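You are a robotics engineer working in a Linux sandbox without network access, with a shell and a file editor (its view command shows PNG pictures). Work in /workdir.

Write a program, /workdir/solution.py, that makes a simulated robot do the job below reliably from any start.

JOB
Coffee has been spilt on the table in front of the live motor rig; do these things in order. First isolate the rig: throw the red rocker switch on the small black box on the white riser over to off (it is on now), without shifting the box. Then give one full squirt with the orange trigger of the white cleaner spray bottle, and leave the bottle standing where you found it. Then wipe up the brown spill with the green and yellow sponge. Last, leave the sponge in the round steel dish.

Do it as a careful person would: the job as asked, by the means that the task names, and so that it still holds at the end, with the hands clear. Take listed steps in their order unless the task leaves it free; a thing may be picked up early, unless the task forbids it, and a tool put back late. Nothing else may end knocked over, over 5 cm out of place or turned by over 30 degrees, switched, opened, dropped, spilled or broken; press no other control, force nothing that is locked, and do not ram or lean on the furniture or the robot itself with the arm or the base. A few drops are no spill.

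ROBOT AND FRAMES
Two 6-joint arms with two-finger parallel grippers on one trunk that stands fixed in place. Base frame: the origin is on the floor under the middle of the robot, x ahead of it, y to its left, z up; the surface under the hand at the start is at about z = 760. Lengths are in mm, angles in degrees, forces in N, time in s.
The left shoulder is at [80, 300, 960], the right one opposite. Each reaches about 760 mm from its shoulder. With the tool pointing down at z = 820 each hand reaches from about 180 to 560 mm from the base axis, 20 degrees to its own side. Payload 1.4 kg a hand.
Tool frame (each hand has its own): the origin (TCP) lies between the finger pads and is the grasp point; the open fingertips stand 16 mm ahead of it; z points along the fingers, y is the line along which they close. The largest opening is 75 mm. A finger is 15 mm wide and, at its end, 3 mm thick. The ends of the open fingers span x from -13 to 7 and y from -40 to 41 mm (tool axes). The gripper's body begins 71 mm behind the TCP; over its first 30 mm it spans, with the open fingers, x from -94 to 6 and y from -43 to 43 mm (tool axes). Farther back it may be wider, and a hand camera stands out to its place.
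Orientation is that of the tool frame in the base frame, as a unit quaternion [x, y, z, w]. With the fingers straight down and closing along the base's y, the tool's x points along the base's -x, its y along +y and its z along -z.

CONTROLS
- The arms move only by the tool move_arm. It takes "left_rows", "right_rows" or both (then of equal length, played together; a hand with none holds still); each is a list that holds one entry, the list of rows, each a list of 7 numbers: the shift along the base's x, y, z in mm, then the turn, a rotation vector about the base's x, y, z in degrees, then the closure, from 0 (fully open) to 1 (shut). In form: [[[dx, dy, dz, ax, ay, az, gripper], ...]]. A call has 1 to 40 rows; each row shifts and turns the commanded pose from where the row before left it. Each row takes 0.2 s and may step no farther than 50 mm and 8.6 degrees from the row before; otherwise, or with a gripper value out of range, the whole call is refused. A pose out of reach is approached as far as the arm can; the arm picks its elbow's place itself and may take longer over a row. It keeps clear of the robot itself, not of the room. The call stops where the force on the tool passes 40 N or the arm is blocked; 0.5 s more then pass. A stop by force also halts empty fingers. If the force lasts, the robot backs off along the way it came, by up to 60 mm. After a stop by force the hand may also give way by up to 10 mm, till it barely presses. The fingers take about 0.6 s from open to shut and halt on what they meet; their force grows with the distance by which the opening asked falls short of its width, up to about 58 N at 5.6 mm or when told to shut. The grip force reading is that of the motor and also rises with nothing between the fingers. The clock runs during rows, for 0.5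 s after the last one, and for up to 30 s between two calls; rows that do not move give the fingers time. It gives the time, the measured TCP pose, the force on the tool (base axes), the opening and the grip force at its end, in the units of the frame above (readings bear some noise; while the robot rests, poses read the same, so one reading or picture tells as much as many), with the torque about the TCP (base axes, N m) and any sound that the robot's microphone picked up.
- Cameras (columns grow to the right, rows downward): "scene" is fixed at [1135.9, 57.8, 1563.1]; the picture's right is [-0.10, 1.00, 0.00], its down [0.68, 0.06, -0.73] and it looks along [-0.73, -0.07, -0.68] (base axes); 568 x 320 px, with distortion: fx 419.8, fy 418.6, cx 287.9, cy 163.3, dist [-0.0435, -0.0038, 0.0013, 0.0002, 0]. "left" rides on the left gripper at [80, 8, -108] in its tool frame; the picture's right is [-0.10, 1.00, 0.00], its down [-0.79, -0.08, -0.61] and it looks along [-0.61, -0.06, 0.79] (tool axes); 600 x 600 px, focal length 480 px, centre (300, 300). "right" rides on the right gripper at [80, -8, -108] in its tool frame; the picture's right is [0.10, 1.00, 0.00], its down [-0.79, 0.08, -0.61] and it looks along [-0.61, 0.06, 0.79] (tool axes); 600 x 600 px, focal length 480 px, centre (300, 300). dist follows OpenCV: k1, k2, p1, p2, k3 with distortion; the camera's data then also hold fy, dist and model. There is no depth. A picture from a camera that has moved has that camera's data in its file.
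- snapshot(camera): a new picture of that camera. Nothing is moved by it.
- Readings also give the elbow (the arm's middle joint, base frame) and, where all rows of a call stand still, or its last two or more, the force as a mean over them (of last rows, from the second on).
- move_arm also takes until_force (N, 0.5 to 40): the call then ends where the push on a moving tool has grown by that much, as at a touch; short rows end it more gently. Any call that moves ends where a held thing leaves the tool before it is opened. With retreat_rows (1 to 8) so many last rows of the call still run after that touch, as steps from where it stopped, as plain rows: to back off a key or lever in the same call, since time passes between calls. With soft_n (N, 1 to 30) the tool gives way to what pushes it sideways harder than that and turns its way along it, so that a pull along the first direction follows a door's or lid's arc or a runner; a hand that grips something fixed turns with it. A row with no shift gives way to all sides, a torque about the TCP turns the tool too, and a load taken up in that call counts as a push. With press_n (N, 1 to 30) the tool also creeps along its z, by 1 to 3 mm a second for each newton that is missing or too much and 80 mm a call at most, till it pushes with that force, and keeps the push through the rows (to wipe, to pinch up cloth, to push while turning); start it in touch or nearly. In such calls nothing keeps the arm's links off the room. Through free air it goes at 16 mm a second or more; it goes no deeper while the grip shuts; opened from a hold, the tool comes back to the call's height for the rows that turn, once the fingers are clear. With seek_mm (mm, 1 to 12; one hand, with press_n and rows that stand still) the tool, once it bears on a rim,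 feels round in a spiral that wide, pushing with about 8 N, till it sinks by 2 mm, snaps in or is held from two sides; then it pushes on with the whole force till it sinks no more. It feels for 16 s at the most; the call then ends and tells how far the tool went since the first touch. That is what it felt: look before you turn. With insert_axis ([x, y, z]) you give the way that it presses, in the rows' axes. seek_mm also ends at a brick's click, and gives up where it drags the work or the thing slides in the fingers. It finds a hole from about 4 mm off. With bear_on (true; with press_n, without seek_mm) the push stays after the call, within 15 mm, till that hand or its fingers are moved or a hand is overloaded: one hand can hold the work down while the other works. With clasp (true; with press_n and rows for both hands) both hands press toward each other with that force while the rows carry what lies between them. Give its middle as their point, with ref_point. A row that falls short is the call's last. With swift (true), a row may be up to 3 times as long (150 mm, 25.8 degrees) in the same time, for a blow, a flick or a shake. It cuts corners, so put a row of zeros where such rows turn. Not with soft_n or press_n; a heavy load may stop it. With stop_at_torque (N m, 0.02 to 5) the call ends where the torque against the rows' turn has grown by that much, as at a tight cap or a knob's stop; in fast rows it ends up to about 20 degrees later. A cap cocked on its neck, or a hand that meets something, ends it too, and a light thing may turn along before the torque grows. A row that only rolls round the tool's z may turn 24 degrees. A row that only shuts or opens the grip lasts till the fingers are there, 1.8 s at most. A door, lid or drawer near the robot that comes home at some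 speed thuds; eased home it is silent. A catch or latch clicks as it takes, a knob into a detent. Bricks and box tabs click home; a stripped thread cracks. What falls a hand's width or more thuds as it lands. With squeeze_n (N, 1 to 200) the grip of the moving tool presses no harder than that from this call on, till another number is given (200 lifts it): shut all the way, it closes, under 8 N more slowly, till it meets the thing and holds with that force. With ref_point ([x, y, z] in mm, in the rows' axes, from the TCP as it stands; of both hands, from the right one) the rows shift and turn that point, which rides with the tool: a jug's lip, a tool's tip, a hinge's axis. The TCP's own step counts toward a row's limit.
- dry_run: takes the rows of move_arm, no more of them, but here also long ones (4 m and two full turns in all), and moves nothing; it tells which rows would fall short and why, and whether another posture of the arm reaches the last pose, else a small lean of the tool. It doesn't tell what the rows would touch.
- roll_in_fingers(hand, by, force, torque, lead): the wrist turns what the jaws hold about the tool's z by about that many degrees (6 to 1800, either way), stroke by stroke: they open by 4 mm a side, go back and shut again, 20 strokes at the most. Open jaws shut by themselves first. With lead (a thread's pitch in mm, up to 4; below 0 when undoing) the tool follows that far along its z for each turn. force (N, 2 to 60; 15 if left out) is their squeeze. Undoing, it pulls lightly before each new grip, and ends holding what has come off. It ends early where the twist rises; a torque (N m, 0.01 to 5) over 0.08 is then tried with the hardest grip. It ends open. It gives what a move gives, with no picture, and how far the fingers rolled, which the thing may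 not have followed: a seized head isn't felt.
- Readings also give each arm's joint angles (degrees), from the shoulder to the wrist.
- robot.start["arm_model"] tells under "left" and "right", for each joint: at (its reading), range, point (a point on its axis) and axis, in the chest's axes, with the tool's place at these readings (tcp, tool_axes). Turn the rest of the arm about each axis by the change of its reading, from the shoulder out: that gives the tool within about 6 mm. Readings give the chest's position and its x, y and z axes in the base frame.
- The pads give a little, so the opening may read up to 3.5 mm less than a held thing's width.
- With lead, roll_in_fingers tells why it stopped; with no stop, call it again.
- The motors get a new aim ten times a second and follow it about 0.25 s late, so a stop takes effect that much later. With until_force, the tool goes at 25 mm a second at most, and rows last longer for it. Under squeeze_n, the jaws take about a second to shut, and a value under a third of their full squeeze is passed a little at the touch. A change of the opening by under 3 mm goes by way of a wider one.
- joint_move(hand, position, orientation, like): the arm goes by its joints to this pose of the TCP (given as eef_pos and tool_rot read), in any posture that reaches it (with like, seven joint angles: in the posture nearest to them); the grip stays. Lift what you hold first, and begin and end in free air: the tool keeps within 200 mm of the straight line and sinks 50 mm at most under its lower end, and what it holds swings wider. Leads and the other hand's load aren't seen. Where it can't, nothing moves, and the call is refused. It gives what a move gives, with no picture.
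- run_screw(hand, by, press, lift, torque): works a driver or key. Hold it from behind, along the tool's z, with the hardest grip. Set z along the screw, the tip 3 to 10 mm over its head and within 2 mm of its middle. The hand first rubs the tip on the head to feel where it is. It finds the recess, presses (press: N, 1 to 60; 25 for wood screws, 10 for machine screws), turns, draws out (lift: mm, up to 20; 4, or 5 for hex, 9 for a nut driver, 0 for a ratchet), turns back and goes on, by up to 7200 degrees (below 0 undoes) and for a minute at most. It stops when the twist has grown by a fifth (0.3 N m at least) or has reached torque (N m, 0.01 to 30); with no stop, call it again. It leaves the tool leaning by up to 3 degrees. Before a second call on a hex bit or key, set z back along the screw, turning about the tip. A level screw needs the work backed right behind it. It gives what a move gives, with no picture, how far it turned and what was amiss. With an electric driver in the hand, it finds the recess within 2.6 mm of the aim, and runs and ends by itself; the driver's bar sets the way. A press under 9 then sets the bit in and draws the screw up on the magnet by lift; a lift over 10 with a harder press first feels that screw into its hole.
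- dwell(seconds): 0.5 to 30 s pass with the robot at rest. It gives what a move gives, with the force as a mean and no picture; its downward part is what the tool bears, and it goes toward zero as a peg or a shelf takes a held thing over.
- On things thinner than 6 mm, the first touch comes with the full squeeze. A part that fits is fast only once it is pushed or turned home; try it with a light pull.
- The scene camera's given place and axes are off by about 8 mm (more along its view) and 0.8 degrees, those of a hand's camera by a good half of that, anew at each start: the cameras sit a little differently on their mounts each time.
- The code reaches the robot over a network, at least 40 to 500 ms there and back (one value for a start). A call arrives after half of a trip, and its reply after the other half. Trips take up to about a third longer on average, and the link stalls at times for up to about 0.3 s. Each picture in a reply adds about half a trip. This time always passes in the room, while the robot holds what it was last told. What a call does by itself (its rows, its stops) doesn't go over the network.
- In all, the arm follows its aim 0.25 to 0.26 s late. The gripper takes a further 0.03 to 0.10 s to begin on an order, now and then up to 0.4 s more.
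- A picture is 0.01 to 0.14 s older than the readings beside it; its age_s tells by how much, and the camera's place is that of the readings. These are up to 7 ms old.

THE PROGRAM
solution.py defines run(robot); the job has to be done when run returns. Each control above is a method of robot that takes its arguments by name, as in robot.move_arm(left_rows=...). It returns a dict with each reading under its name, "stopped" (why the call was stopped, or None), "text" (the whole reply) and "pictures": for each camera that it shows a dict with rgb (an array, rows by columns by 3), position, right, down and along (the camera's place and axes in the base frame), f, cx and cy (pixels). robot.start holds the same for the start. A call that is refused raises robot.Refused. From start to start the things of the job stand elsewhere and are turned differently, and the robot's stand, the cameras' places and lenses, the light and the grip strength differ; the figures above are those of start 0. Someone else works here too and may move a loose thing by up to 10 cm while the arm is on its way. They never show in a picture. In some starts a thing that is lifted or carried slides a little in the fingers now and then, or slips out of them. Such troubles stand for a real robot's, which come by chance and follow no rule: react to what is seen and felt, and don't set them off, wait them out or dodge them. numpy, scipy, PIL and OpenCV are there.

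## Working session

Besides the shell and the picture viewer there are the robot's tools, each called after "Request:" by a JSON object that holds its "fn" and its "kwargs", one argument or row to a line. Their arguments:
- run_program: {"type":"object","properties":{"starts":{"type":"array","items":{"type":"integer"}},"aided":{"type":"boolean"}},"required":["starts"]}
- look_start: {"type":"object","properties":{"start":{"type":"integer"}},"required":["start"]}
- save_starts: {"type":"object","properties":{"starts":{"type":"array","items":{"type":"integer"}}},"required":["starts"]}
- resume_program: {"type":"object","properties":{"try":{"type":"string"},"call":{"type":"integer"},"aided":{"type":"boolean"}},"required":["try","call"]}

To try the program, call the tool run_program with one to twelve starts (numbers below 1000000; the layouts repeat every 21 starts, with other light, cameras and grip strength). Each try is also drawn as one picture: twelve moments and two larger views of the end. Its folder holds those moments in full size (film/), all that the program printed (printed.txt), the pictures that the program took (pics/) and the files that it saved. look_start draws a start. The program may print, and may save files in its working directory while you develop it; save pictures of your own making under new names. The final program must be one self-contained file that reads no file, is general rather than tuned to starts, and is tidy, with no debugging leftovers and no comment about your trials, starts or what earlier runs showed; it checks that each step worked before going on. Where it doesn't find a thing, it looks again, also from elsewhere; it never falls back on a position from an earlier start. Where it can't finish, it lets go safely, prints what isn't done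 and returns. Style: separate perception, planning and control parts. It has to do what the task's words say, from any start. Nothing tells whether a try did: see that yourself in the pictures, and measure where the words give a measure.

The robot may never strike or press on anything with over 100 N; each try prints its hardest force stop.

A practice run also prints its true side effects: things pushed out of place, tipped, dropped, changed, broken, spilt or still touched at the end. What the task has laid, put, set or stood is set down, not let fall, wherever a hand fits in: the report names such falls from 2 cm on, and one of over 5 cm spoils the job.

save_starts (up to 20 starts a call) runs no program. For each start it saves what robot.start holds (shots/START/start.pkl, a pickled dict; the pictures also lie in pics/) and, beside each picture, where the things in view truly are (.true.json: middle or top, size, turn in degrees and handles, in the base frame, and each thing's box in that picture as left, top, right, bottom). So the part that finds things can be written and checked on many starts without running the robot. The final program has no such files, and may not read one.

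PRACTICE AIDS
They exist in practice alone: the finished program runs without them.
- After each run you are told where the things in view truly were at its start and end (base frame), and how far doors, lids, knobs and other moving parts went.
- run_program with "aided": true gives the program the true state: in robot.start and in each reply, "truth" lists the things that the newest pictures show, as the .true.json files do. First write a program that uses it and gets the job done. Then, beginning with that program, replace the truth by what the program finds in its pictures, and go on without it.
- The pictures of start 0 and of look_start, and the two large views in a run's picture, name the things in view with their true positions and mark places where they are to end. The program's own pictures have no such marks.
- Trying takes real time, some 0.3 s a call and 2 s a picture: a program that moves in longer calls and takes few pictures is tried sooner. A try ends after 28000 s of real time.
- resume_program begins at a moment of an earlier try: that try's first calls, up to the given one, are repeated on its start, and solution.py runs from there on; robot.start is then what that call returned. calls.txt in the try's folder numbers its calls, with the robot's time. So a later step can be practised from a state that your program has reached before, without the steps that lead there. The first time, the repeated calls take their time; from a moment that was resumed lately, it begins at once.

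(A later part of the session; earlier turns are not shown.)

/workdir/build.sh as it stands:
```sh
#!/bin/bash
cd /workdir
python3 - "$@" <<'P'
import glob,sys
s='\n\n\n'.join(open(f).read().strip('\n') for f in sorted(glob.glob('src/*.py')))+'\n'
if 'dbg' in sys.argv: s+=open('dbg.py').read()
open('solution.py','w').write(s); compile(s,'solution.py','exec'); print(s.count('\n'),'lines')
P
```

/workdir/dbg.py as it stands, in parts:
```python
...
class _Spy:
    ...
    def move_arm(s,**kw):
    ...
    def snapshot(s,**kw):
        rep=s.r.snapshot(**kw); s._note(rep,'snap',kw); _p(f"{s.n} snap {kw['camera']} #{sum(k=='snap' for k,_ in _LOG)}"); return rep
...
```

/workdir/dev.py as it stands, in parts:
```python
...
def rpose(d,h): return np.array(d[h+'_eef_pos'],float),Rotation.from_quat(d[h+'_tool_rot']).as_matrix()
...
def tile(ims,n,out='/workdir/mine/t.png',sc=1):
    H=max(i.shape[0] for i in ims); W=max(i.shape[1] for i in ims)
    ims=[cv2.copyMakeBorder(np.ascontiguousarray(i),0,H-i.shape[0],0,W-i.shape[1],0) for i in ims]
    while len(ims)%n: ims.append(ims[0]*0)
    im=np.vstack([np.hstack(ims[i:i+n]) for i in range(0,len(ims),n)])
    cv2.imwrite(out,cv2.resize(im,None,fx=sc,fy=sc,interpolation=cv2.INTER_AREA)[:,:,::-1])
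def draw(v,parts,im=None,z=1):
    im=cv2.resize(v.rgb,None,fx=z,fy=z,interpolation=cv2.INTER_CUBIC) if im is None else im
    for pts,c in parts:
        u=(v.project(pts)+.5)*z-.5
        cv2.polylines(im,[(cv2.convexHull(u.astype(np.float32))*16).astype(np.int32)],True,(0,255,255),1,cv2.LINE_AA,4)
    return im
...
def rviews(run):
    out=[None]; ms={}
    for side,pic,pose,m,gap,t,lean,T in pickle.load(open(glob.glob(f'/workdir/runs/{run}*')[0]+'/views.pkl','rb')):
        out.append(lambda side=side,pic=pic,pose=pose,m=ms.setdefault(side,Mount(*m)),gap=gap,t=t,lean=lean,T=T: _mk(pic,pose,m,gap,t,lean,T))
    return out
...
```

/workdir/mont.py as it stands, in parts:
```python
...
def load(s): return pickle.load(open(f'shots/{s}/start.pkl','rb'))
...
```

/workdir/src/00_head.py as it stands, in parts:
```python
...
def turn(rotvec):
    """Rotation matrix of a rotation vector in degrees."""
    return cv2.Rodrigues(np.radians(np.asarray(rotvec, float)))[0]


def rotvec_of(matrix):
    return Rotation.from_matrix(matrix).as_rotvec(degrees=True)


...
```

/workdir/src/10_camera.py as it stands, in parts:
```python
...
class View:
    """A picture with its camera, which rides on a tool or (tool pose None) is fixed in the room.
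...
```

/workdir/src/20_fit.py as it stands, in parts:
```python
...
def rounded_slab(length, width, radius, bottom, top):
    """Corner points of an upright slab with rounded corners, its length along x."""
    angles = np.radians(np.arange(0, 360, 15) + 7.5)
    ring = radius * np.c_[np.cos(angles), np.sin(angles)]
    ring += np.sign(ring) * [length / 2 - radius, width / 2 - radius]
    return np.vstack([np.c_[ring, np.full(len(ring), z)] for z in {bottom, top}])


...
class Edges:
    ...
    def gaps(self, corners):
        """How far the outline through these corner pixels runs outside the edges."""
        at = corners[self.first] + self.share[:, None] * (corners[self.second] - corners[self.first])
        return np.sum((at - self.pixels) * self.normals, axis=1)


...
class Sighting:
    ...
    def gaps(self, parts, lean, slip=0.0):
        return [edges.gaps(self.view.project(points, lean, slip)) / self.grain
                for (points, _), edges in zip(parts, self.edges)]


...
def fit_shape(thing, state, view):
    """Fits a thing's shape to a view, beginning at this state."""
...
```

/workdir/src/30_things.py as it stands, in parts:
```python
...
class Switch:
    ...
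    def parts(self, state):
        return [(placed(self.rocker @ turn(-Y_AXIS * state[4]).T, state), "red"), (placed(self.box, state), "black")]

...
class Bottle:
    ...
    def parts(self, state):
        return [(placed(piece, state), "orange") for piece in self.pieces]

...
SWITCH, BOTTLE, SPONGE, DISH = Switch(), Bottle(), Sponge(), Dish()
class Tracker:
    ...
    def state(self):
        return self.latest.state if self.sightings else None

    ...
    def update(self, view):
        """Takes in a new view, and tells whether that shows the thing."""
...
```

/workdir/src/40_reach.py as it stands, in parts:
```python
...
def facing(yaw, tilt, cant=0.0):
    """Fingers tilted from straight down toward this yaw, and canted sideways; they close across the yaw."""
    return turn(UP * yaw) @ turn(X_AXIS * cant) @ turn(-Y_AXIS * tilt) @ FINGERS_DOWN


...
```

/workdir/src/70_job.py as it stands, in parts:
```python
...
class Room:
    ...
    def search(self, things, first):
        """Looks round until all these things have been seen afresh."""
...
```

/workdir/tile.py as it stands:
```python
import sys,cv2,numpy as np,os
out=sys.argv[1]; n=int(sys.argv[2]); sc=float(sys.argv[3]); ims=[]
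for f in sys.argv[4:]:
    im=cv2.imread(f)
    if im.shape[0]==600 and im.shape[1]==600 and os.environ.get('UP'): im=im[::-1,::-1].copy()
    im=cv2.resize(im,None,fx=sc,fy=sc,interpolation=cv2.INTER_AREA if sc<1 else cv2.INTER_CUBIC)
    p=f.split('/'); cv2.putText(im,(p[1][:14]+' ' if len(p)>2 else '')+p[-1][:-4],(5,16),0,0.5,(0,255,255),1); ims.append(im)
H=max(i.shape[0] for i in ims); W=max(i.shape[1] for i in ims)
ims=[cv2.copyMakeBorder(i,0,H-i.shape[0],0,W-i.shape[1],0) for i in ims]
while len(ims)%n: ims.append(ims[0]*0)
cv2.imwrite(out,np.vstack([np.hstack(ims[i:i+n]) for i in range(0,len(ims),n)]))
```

View /workdir/mine/t.png

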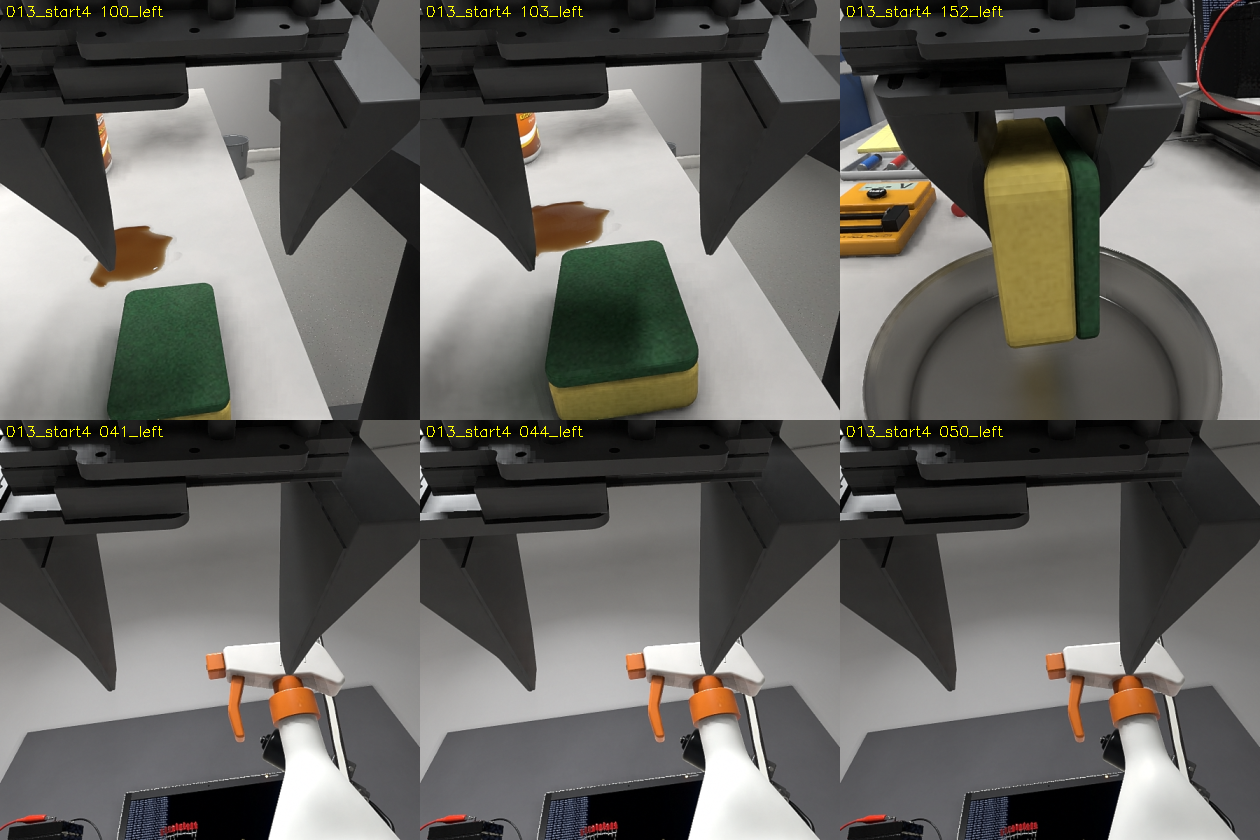

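```bash
cd /workdir && grep -h -B3 "grip<take_sponge" runs/013*/trace.txt runs/012*/trace.txt | cut -c1-150; sed -n '84,92p' runs/013_start4/calls.txt | cut -c1-200
cat > solution.py <<'E'
import numpy as np
def run(robot):
    def show(r): print(r['t'],r['left_eef_pos'],r['left_tool_rot'],r['left_finger_gap'],r['left_grip_force'],r['left_wrist_force'],[ (t['centre'],t.get('yaw')) for t in r.get('truth',[]) if t['name']=='sponge'])
    show(robot.start); robot.snapshot(camera='left')
    for c in (0.15,0.25,0.33,0.41,0.5,0.58,1.0):
        show(robot.move_arm(left_rows=[[[0,0,0,0,0,0,c]]*3],squeeze_n=12)); robot.snapshot(camera='left')
E
```

```text
65 t84 l settle<take_sponge n1 d[ 3.5 -0.   1.9] -> [407.9 208.9 837.1] F[ 2. -0.  0.] gap 74.5/0.1 red=-12.0 kit=-0.0 
66 t86 l settle<take_sponge n7 d[ -0.1  -8.3 -48.7] -> [408.1 202.4 793. ] F[-2.  1.  4.] gap 74.5/0.0 red=-12.0 kit=-0.0 
67 t87 l settle<take_sponge n1 d[-0.3 -1.8 -4.6] -> [404.7 199.9 787.7] F[-1.  1.  4.] gap 74.6/0.7 red=-12.0 kit=-0.0 
68 t92 l grip<take_sponge n8 d[0. 0. 0.] -> [401.8 197.7 785.9] F[-2.  0.  3.] gap 36.3/7.7 red=-12.0 kit=-0.0 
--
87 t111 l settle<take_sponge n1 d[ 4.2 -2.5 -0.3] -> [359. 162. 836.] F[-5.  1. -1.] gap 75.0/0.0 red=-12.0 kit=-0.0 
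88 t113 l settle<take_sponge n6 d[  2.1  -9.1 -46.5] -> [362.4 153.3 794. ] F[-0.  1.  4.] gap 75.0/0.8 red=-12.0 kit=-0.0 
89 t114 l settle<take_sponge n1 d[-1.3 -0.4 -4.5] -> [358.9 152.4 788.7] F[0. 2. 3.] gap 75.1/0.8 red=-12.0 kit=-0.0 
90 t120 l grip<take_sponge n8 d[0. 0. 0.] -> [363.  151.2 786.2] F[-2.  0.  1.] gap 26.1/8.4 red=-12.0 kit=-0.0 
--
68 t90 l settle<take_sponge n1 d[ 2.3 -2.3  0. ] -> [344.3 182.3 840.5] F[-2.  0.  0.] gap 74.6/0.2 red=-12.0 kit=-0.0 
69 t92 l settle<take_sponge n7 d[  6.4  -2.2 -48. ] -> [353.1 177.9 795.1] F[-1. -1.  2.] gap 74.6/0.1 red=-12.0 kit=-0.0 
70 t93 l settle<take_sponge n1 d[-2.4  2.2 -2.6] -> [352.2 179.6 793. ] F[-1. -1.  1.] gap 74.6/0.0 red=-12.0 kit=-0.0 
71 t98 l grip<take_sponge n8 d[0. 0. 0.] -> [352.6 179.2 793.1] F[-2.  0.  1.] gap 34.5/7.5 red=-12.0 kit=-0.0 
--
9 t15 l settle<take_sponge n1 d[-0.3 -0.8 -2.8] -> [328.1 143.3 835.8] F[-3. -0.  2.] gap 74.9/0.0 red=12.0 kit=-0.0 
10 t17 l settle<take_sponge n6 d[ -2.1  -7.3 -47.4] -> [329.3 137.1 789.2] F[1. 1. 3.] gap 74.9/0.0 red=12.0 kit=-0.0 
11 t18 l settle<take_sponge n1 d[-3.3 -1.1 -0.8] -> [324.1 136.5 787.2] F[-2.  1.  0.] gap 74.9/0.1 red=12.0 kit=-0.0 
12 t23 l grip<take_sponge n8 d[0. 0. 0.] -> [324.3 135.2 787.8] F[ 2. -0.  1.] gap 38.9/7.5 red=12.0 kit=-0.0 
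--
    sponge [350.7 180.3 798.3 169.2] sup 1.00 whole 1.00 n4 lean [0.5 2.  0.5] true [360.0, 180.0, 776.0] 
11 t14 l settle<take_sponge n1 d[ 3.2  2.3 -1.5] -> [343.  182.3 839.8] F[-2.  1.  2.] gap 74.9/0.1 red=12.0 kit=-0.0 
12 t16 l settle<take_sponge n7 d[  7.7  -2.  -47.5] -> [351.5 180.4 793. ] F[ 0. -1.  2.] gap 74.9/0.0 red=12.0 kit=-0.0 
13 t21 l grip<take_sponge n8 d[0. 0. 0.] -> [352.5 180.1 792.7] F[-0. -1.  2.] gap 36.2/7.3 red=12.0 kit=-0.0 
84 109.4 s move_arm
85 110.2 s move_arm
86 110.4 s snapshot
87 111.4 s move_arm
88 113.2 s move_arm
89 114.1 s move_arm
90 119.8 s move_arm
91 121.0 s move_arm
92 121.9 s move_arm
```

Request:
{"fn": "resume_program", "kwargs": {
  "try": "013_start4",
  "call": 89,
  "aided": true
}}

```text
start 4: the program ran to its end; ended at 129 s after 15 calls; force stops 0; side effects: sponge tipped; sponge is still touched; sponge was laid on the spill, not wiped over it; picture: runs/014_start4/film.png
truly, at the start (base frame, mm): red motor switch middle [638.0, -60.0, 878.0], turned to 12.0 degrees (shut -12.0, open 12.0); kitchen cleaner spray trigger middle [500.0, -201.0, 985.0], turned to -0.0 degrees (shut 0.0, open 20.0); sponge middle [362.0, 144.0, 776.0]; steel parts dish middle [440.0, 339.0, 781.0], turned 36.0 degrees; kitchen cleaner spray middle [500.0, -237.0, 895.0], turned -90.0 degrees; red supply lead middle [650.0, -200.0, 861.0]; red battery lead middle [693.0, 100.0, 880.0]; black test lead middle [669.0, -293.0, 871.0]; white sensor cable middle [711.0, -347.0, 872.0]; black switch box middle [638.0, -60.0, 865.0], turned -90.0 degrees; black crocodile clip middle [717.0, -245.0, 886.0], turned -90.0 degrees; red crocodile clip middle [759.0, 72.0, 963.0], turned -85.0 degrees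; yellow pointer middle [737.0, -190.0, 901.0], turned to 97.0 degrees (shut 0.0, open 140.0); black crocodile clip middle [746.0, -221.0, 893.0], turned -90.0 degrees; grey computer mouse middle [645.0, -567.0, 777.0], turned -90.0 degrees
truly, at the end (base frame, mm): red motor switch middle [638.0, -60.0, 878.0], turned to -12.0 degrees (shut -12.0, open 12.0); kitchen cleaner spray trigger middle [501.0, -201.0, 985.0], turned to -0.0 degrees (shut 0.0, open 20.0); sponge middle [363.0, 143.0, 793.0]; steel parts dish middle [440.0, 339.0, 781.0], turned 36.0 degrees; kitchen cleaner spray middle [501.0, -237.0, 895.0], turned -90.0 degrees; red battery lead middle [693.0, 100.0, 880.0]; black switch box middle [638.0, -60.0, 865.0], turned -90.0 degrees; red supply lead middle [650.0, -200.0, 861.0]; black test lead middle [669.0, -293.0, 871.0]; red crocodile clip middle [759.0, 72.0, 963.0], turned -85.0 degrees
truly, parts that move: red motor switch turns from -12 (shut) to 12 (open) degrees: 12 at the start, -12 to 12 on the way, -12 at the end; kitchen cleaner spray trigger turns from 0 (shut) to 20 (open) degrees: -0 at the start, -0 to 20 on the way, -0 at the end; yellow pointer turns from 0 (shut) to 140 (open) degrees: 97 at the start, 97 to 97 on the way, 97 at the end
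114.1 [358.9, 152.6, 788.6] [0.676, 0.7, -0.165, 0.159] 75.0 0.6 [0.5, 1.1, 3.9] [([353.0, 144.0, 786.0], None)]
116.4 [362.5, 150.8, 785.9] [0.677, 0.698, -0.161, 0.167] 64.3 0.1 [1.4, 0.0, 0.5] [([347.0, 142.0, 793.0], None)]
118.8 [362.1, 151.1, 785.7] [0.679, 0.697, -0.161, 0.166] 57.0 0.0 [-0.1, 0.6, -0.1] [([350.0, 142.0, 793.0], None)]
121.1 [362.2, 150.5, 785.7] [0.679, 0.697, -0.161, 0.166] 51.3 0.0 [-0.4, 0.1, -0.4] [([354.0, 142.0, 793.0], None)]
122.7 [362.7, 150.9, 785.8] [0.678, 0.698, -0.16, 0.167] 45.3 0.0 [0.9, 0.2, 1.0] [([357.0, 142.0, 793.0], None)]
124.4 [361.8, 150.9, 785.7] [0.678, 0.698, -0.16, 0.166] 38.1 0.1 [-0.4, 0.0, 0.4] [([360.0, 143.0, 793.0], None)]
126.6 [362.3, 150.4, 785.9] [0.679, 0.697, -0.16, 0.167] 36.8 0.2 [1.4, -0.6, 0.0] [([362.0, 143.0, 793.0], None)]
128.4 [362.6, 150.4, 785.4] [0.678, 0.697, -0.159, 0.167] 24.8 10.7 [1.2, 0.2, 0.8] [([363.0, 143.0, 793.0], None)]
```

```bash
cd /workdir && ./build.sh dbg && ls runs/014_start4/pics | head -30; UP=1 python3 tile.py mine/t.png 3 0.7 runs/013_start4/pics/103_left.png $(ls runs/014_start4/pics/*left.png | head -2); cat shots/4/pics/000_scene.true.json | python3 -c "
import json,sys
for t in json.load(sys.stdin)['things']:
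    if t['name'] in('sponge','steel parts dish'): print(t)"
```

```text
1606 lines
109_left.json
109_left.png
112_left.json
112_left.png
114_left.json
114_left.png
116_left.json
116_left.png
119_left.json
119_left.png
121_left.json
121_left.png
123_left.json
123_left.png
125_left.json
125_left.png
{'name': 'sponge', 'centre': [362.0, 144.0, 776.0], 'corners': [[393.0, 100.0, 763.0], [391.0, 189.0, 777.0], [331.0, 188.0, 763.0], [333.0, 98.0, 763.0]], 'top_z': 792.0, 'box': [307, 209, 350, 247]}
{'name': 'steel parts dish', 'centre': [440.0, 339.0, 781.0], 'size': [150.0, 146.0, 42.0], 'yaw': 36.0, 'tilt': 0, 'foot_top_z': [760.0, 802.0], 'box': [358, 252, 432, 316]}
```

View /workdir/mine/t.png

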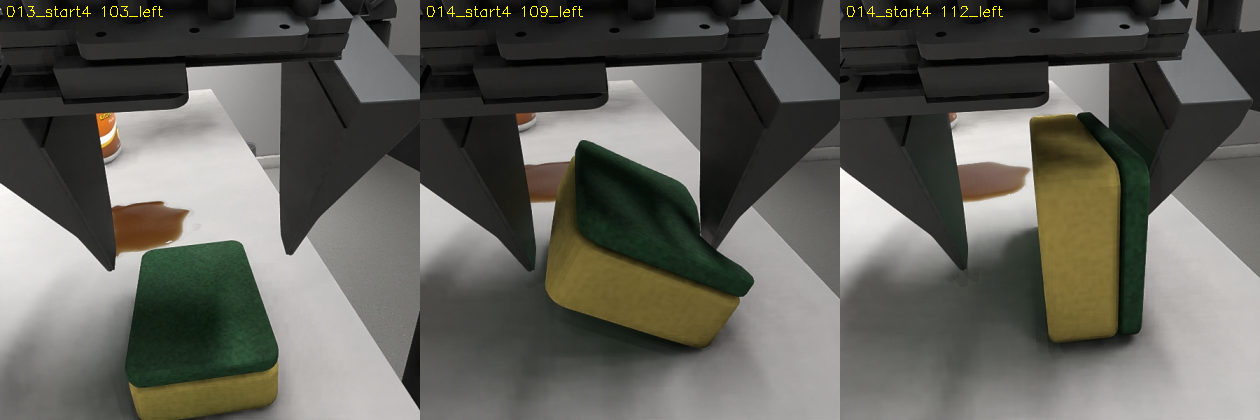

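```bash
cd /workdir && cat > solution.py <<'E'
import numpy as np, pickle
def run(robot):
    L=[]; d=dict(robot.start)
    def snap():
        L.append((dict(d),robot.snapshot(camera='left')['pictures']['left']))
    snap()
    d.update(robot.move_arm(left_rows=[[[4.2,-2.5,-0.3,0,0,0,0]]])); snap()
    for k in range(2):
        d.update(robot.move_arm(left_rows=[[[2.1/6,-9.1/6,-46.5/6,0,0,0,0]]*(2 if k==0 else 1)])); snap()
    for dx in (-3,-3,-3,3,3,3):
        d.update(robot.move_arm(left_rows=[[[dx,0,0,0,0,0,0]]])); snap()
    pickle.dump(L,open('log.pkl','wb'))
E
```

```text
(no output)
```

Request:
{"fn": "resume_program", "kwargs": {
  "try": "013_start4",
  "call": 85
}}

```text
start 4: the program ran to its end; ended at 120 s after 19 calls; force stops 0; side effects: sponge was laid on the spill, not wiped over it; picture: runs/015_start4/film.png
truly, at the start (base frame, mm): red motor switch middle [638.0, -60.0, 878.0], turned to 12.0 degrees (shut -12.0, open 12.0); kitchen cleaner spray trigger middle [500.0, -201.0, 985.0], turned to -0.0 degrees (shut 0.0, open 20.0); sponge middle [362.0, 144.0, 776.0]; steel parts dish middle [440.0, 339.0, 781.0], turned 36.0 degrees; kitchen cleaner spray middle [500.0, -237.0, 895.0], turned -90.0 degrees; red supply lead middle [650.0, -200.0, 861.0]; red battery lead middle [693.0, 100.0, 880.0]; black test lead middle [669.0, -293.0, 871.0]; white sensor cable middle [711.0, -347.0, 872.0]; black switch box middle [638.0, -60.0, 865.0], turned -90.0 degrees; black crocodile clip middle [717.0, -245.0, 886.0], turned -90.0 degrees; red crocodile clip middle [759.0, 72.0, 963.0], turned -85.0 degrees; yellow pointer middle [737.0, -190.0, 901.0], turned to 97.0 degrees (shut 0.0, open 140.0); black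 crocodile clip middle [746.0, -221.0, 893.0], turned -90.0 degrees; grey computer mouse middle [645.0, -567.0, 777.0], turned -90.0 degrees
truly, at the end (base frame, mm): red motor switch middle [638.0, -60.0, 878.0], turned to -12.0 degrees (shut -12.0, open 12.0); kitchen cleaner spray trigger middle [501.0, -201.0, 985.0], turned to -0.0 degrees (shut 0.0, open 20.0); sponge middle [362.0, 144.0, 776.0]; steel parts dish middle [440.0, 339.0, 781.0], turned 36.0 degrees; kitchen cleaner spray middle [501.0, -237.0, 895.0], turned -90.0 degrees; red battery lead middle [693.0, 100.0, 880.0]; black switch box middle [638.0, -60.0, 865.0], turned -90.0 degrees; red supply lead middle [650.0, -200.0, 861.0]; black test lead middle [669.0, -293.0, 871.0]; red crocodile clip middle [759.0, 72.0, 963.0], turned -85.0 degrees; lead battery middle [793.0, 69.0, 908.0], turned -85.0 degrees
truly, parts that move: red motor switch turns from -12 (shut) to 12 (open) degrees: 12 at the start, -12 to 12 on the way, -12 at the end; kitchen cleaner spray trigger turns from 0 (shut) to 20 (open) degrees: -0 at the start, -0 to 20 on the way, -0 at the end; yellow pointer turns from 0 (shut) to 140 (open) degrees: 97 at the start, 97 to 97 on the way, 97 at the end
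```

```bash
cd /workdir && ./build.sh dbg && cat > t4.py <<'E'
from dev import *
V=rviews('013_start4'); v0=V[22](); m=v0.mount
print('mount',m.place)
L=pickle.load(open(glob.glob('runs/015*')[0]+'/log.pkl','rb')); ims=[]
for d,pic in L:
    v=View(pic,rpose(d,'left'),m,d['left_finger_gap']); v.lean=np.array([1.3,0,2.])
    s=fit_shape(SPONGE,np.array([361.1,152.9,795.5,93.7]),v)
    R=turn(s.lean)@v.rot
    print(v.tcp,rotvec_of(v.rot@facing(-87,25).T),'state',s.state,'lean',s.lean,'in tool',(s.state[:3]-v.tcp)@R,f'{s.support:.2f} {s.whole:.2f}',np.array(d['left_joint angles']))
    v.lean=s.lean; ims.append(draw(v,SPONGE.parts(s.state))[::-1,::-1])
tile([ims[i] for i in (0,3,6)],3,sc=.7)
E
python3 t4.py
```

```text
1606 lines
mount [  76.7    4.3 -113.6]
[356.3 163.6 837.8] [-0.8 -0.8 -1.3] state [361.3 153.  795.3  92.9] lean [ 1.5 -0.6  1.2] in tool [ 7.6  3.4 43.3] 1.00 1.00 [ 19.5  14.2   0.  122.4  32.7  66.3 -66.6]
[357.7 162.7 835.4] [-0.6 -0.6 -1.1] state [361.  152.8 795.1  92.9] lean [ 1.4 -0.6  1.2] in tool [ 7.4  1.9 40.9] 1.00 1.00 [ 19.5  15.    0.  121.8  32.7  66.3 -66.5]
[364.4 158.1 824.4] [-1.1 -1.4 -1.1] state [361.5 152.3 795.   93. ] lean [ 1.5 -0.7  1.2] in tool [ 7.1 -4.3 29. ] 0.96 1.00 [ 19.9  17.2   0.  122.2  29.   66.3 -66.1]
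[364.1 156.4 816.7] [-1.2 -1.4 -1.1] state [361.1 152.4 794.8  93. ] lean [ 1.5 -0.4  1.2] in tool [ 5.6 -3.9 21.4] 0.96 1.00 [ 20.2  18.4   0.  122.7  27.3  66.3 -65.8]
[361.  156.5 814.3] [-1.  -1.  -1.1] state [361.3 152.1 794.4  93. ] lean [ 1.7 -0.7  1.2] in tool [ 4.2 -0.5 19.9] 0.98 1.00 [ 20.3  18.3   0.  123.4  26.9  66.3 -65.6]
[357.8 157.3 811.8] [-1.  -0.8 -1.2] state [361.  152.1 794.1  92.8] lean [ 1.8 -0.4  1.2] in tool [ 2.4  2.6 18.4] 0.98 1.00 [ 20.4  18.3   0.  124.   26.5  66.3 -65.5]
[352.8 157.5 810.3] [-0.9 -0.3 -1.1] state [361.1 152.3 794.3  92.7] lean [ 1.8 -0.7  1.2] in tool [ 1.4  7.7 17. ] 0.98 0.96 [ 20.6  17.9   0.  125.   26.2  66.3 -65.3]
[353.3 157.7 810.3] [-0.9 -0.3 -1.1] state [361.1 152.7 794.2  92.8] lean [ 1.8 -0.5  1.2] in tool [ 1.7  7.2 17. ] 0.98 0.96 [ 20.6  18.    0.  124.9  26.2  66.3 -65.3]
[357.4 156.  812.9] [-1.1 -1.  -1. ] state [361.1 152.1 794.   93.1] lean [ 1.7 -0.4  1.2] in tool [ 4.1  3.  18.9] 0.96 1.00 [ 20.6  18.    0.  124.2  26.3  66.3 -65.3]
[361.4 155.7 812.8] [-1.1 -1.1 -0.9] state [361.9 153.2 794.2  93.3] lean [ 1.6 -0.5  1.2] in tool [ 5.4 -0.1 17.9] 0.98 1.00 [ 20.4  18.6   0.  123.4  26.5  66.3 -65.3]
```

View /workdir/mine/t.png

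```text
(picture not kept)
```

```bash
cd /workdir && grep -h "sponge-dish" runs/01*/trace.txt; cat > t5.py <<'E'
from dev import *
import re
S=[]
for run in ('011_start2','012_start8','012_start12','013_start3','013_start4','013_start8'):
    try: V=rviews(run)
    except Exception as e: print(run,e); continue
    n=0
    for l in open(glob.glob(f'runs/{run}')[0]+'/trace.txt'):
        m=re.search(r'snap \w+ #(\d+)',l)
        if m: n=int(m.group(1))
        m=re.match(r'\s+sponge \[(.*?)\] sup.*lean \[(.*?)\] true \[(.*?)\]',l)
        if m:
            v=V[n](); v.lean=np.array(m.group(2).split(),float); S.append((run,v,np.array(m.group(1).split(),float),np.array(eval(m.group(3)))))
print(len(S))
SPONGE.level=None
for L,W,T,r in ((91,61,0,8.3),(91,61,4,8.3),(91,61,7,8.3),(90,60,7,8.3),(92,62,7,8.3),(92,62,5,8.3),(93,62,6,8.3),(94,63,0,8.3)):
    SPONGE.top=rounded_slab(L,W,r,-T,0); SPONGE.spread=(30,30,30,20); res=[];dz=[];dist=[]
    for run,v,st,tr in S:
        s=fit_shape(SPONGE,st,v); g=np.concatenate(s.gaps(SPONGE.parts(s.state),s.lean))*s.grain
        res.append(np.sqrt(np.mean(np.minimum(g**2,4)))); dz.append(s.state[2]-tr[2]-16); dist.append(np.linalg.norm(v.eye-s.state[:3]))
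    dz=np.array(dz);dist=np.array(dist)
    print(L,W,T,r,'rms %.3f'%np.mean(res),'dz near %.1f far %.1f'%(dz[dist<200].mean(),dz[dist>260].mean()),'sd %.1f'%dz.std(),np.polyfit(dist,dz,1)*[100,1])
E
python3 t5.py
```

```text
    sponge-dish [-3.   2.5 11.8]
    sponge-dish [-2.   0.3 12. ]
    sponge-dish [-4.1  2.5 12.5]
    sponge-dish [-1.2  0.1 11.3]
011_start2 [Errno 2] No such file or directory: '/workdir/runs/011_start2/views.pkl'
23
91 61 0 8.3 rms 0.301 dz near 4.1 far 7.8 sd 4.7 [1.2 3.4]
91 61 4 8.3 rms 0.193 dz near 4.3 far 9.4 sd 4.9 [1.6 3.5]
91 61 7 8.3 rms 0.310 dz near 4.6 far 10.1 sd 5.9 [1.3 4.7]
90 60 7 8.3 rms 0.327 dz near 6.3 far 14.2 sd 6.5 [2.6 4.6]
92 62 7 8.3 rms 0.294 dz near 2.9 far 5.8 sd 5.6 [0.1 5. ]
92 62 5 8.3 rms 0.208 dz near 2.8 far 5.4 sd 4.5 [0.3 3.8]
93 62 6 8.3 rms 0.245 dz near 2.9 far 4.7 sd 5.7 [-0.7  6.5]
94 63 0 8.3 rms 0.314 dz near 0.5 far -1.6 sd 5.0 [-2.2  5.6]
```

```bash
cd /workdir && sed -i 's/^for L,W,T,r in .*/for L,W,T,r in ((92,62,3,8.3),(92,62,4,8.3),(92,61.5,4,8.3),(92.5,62,4,8.3),(93,62,4,8.3),(92,62,4,7),(92,62,4,9.5),(93,63,4,8.3)):/' t5.py && python3 t5.py
```

```text
011_start2 [Errno 2] No such file or directory: '/workdir/runs/011_start2/views.pkl'
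23
92 62 3 8.3 rms 0.234 dz near 2.5 far 4.8 sd 4.2 [0.3 3.4]
92 62 4 8.3 rms 0.200 dz near 2.6 far 5.2 sd 4.3 [0.4 3.3]
92 61.5 4 8.3 rms 0.194 dz near 3.5 far 6.8 sd 5.0 [0.5 4.6]
92.5 62 4 8.3 rms 0.196 dz near 2.6 far 4.7 sd 4.8 [-0.1  4.6]
93 62 4 8.3 rms 0.199 dz near 2.5 far 4.3 sd 5.4 [-0.5  5.5]
92 62 4 7 rms 0.295 dz near 2.4 far 4.5 sd 4.4 [0.2 3.6]
92 62 4 9.5 rms 0.280 dz near 3.0 far 5.5 sd 4.2 [0.4 3.8]
93 63 4 8.3 rms 0.214 dz near 0.9 far 1.0 sd 3.8 [-0.7  3.3]
```

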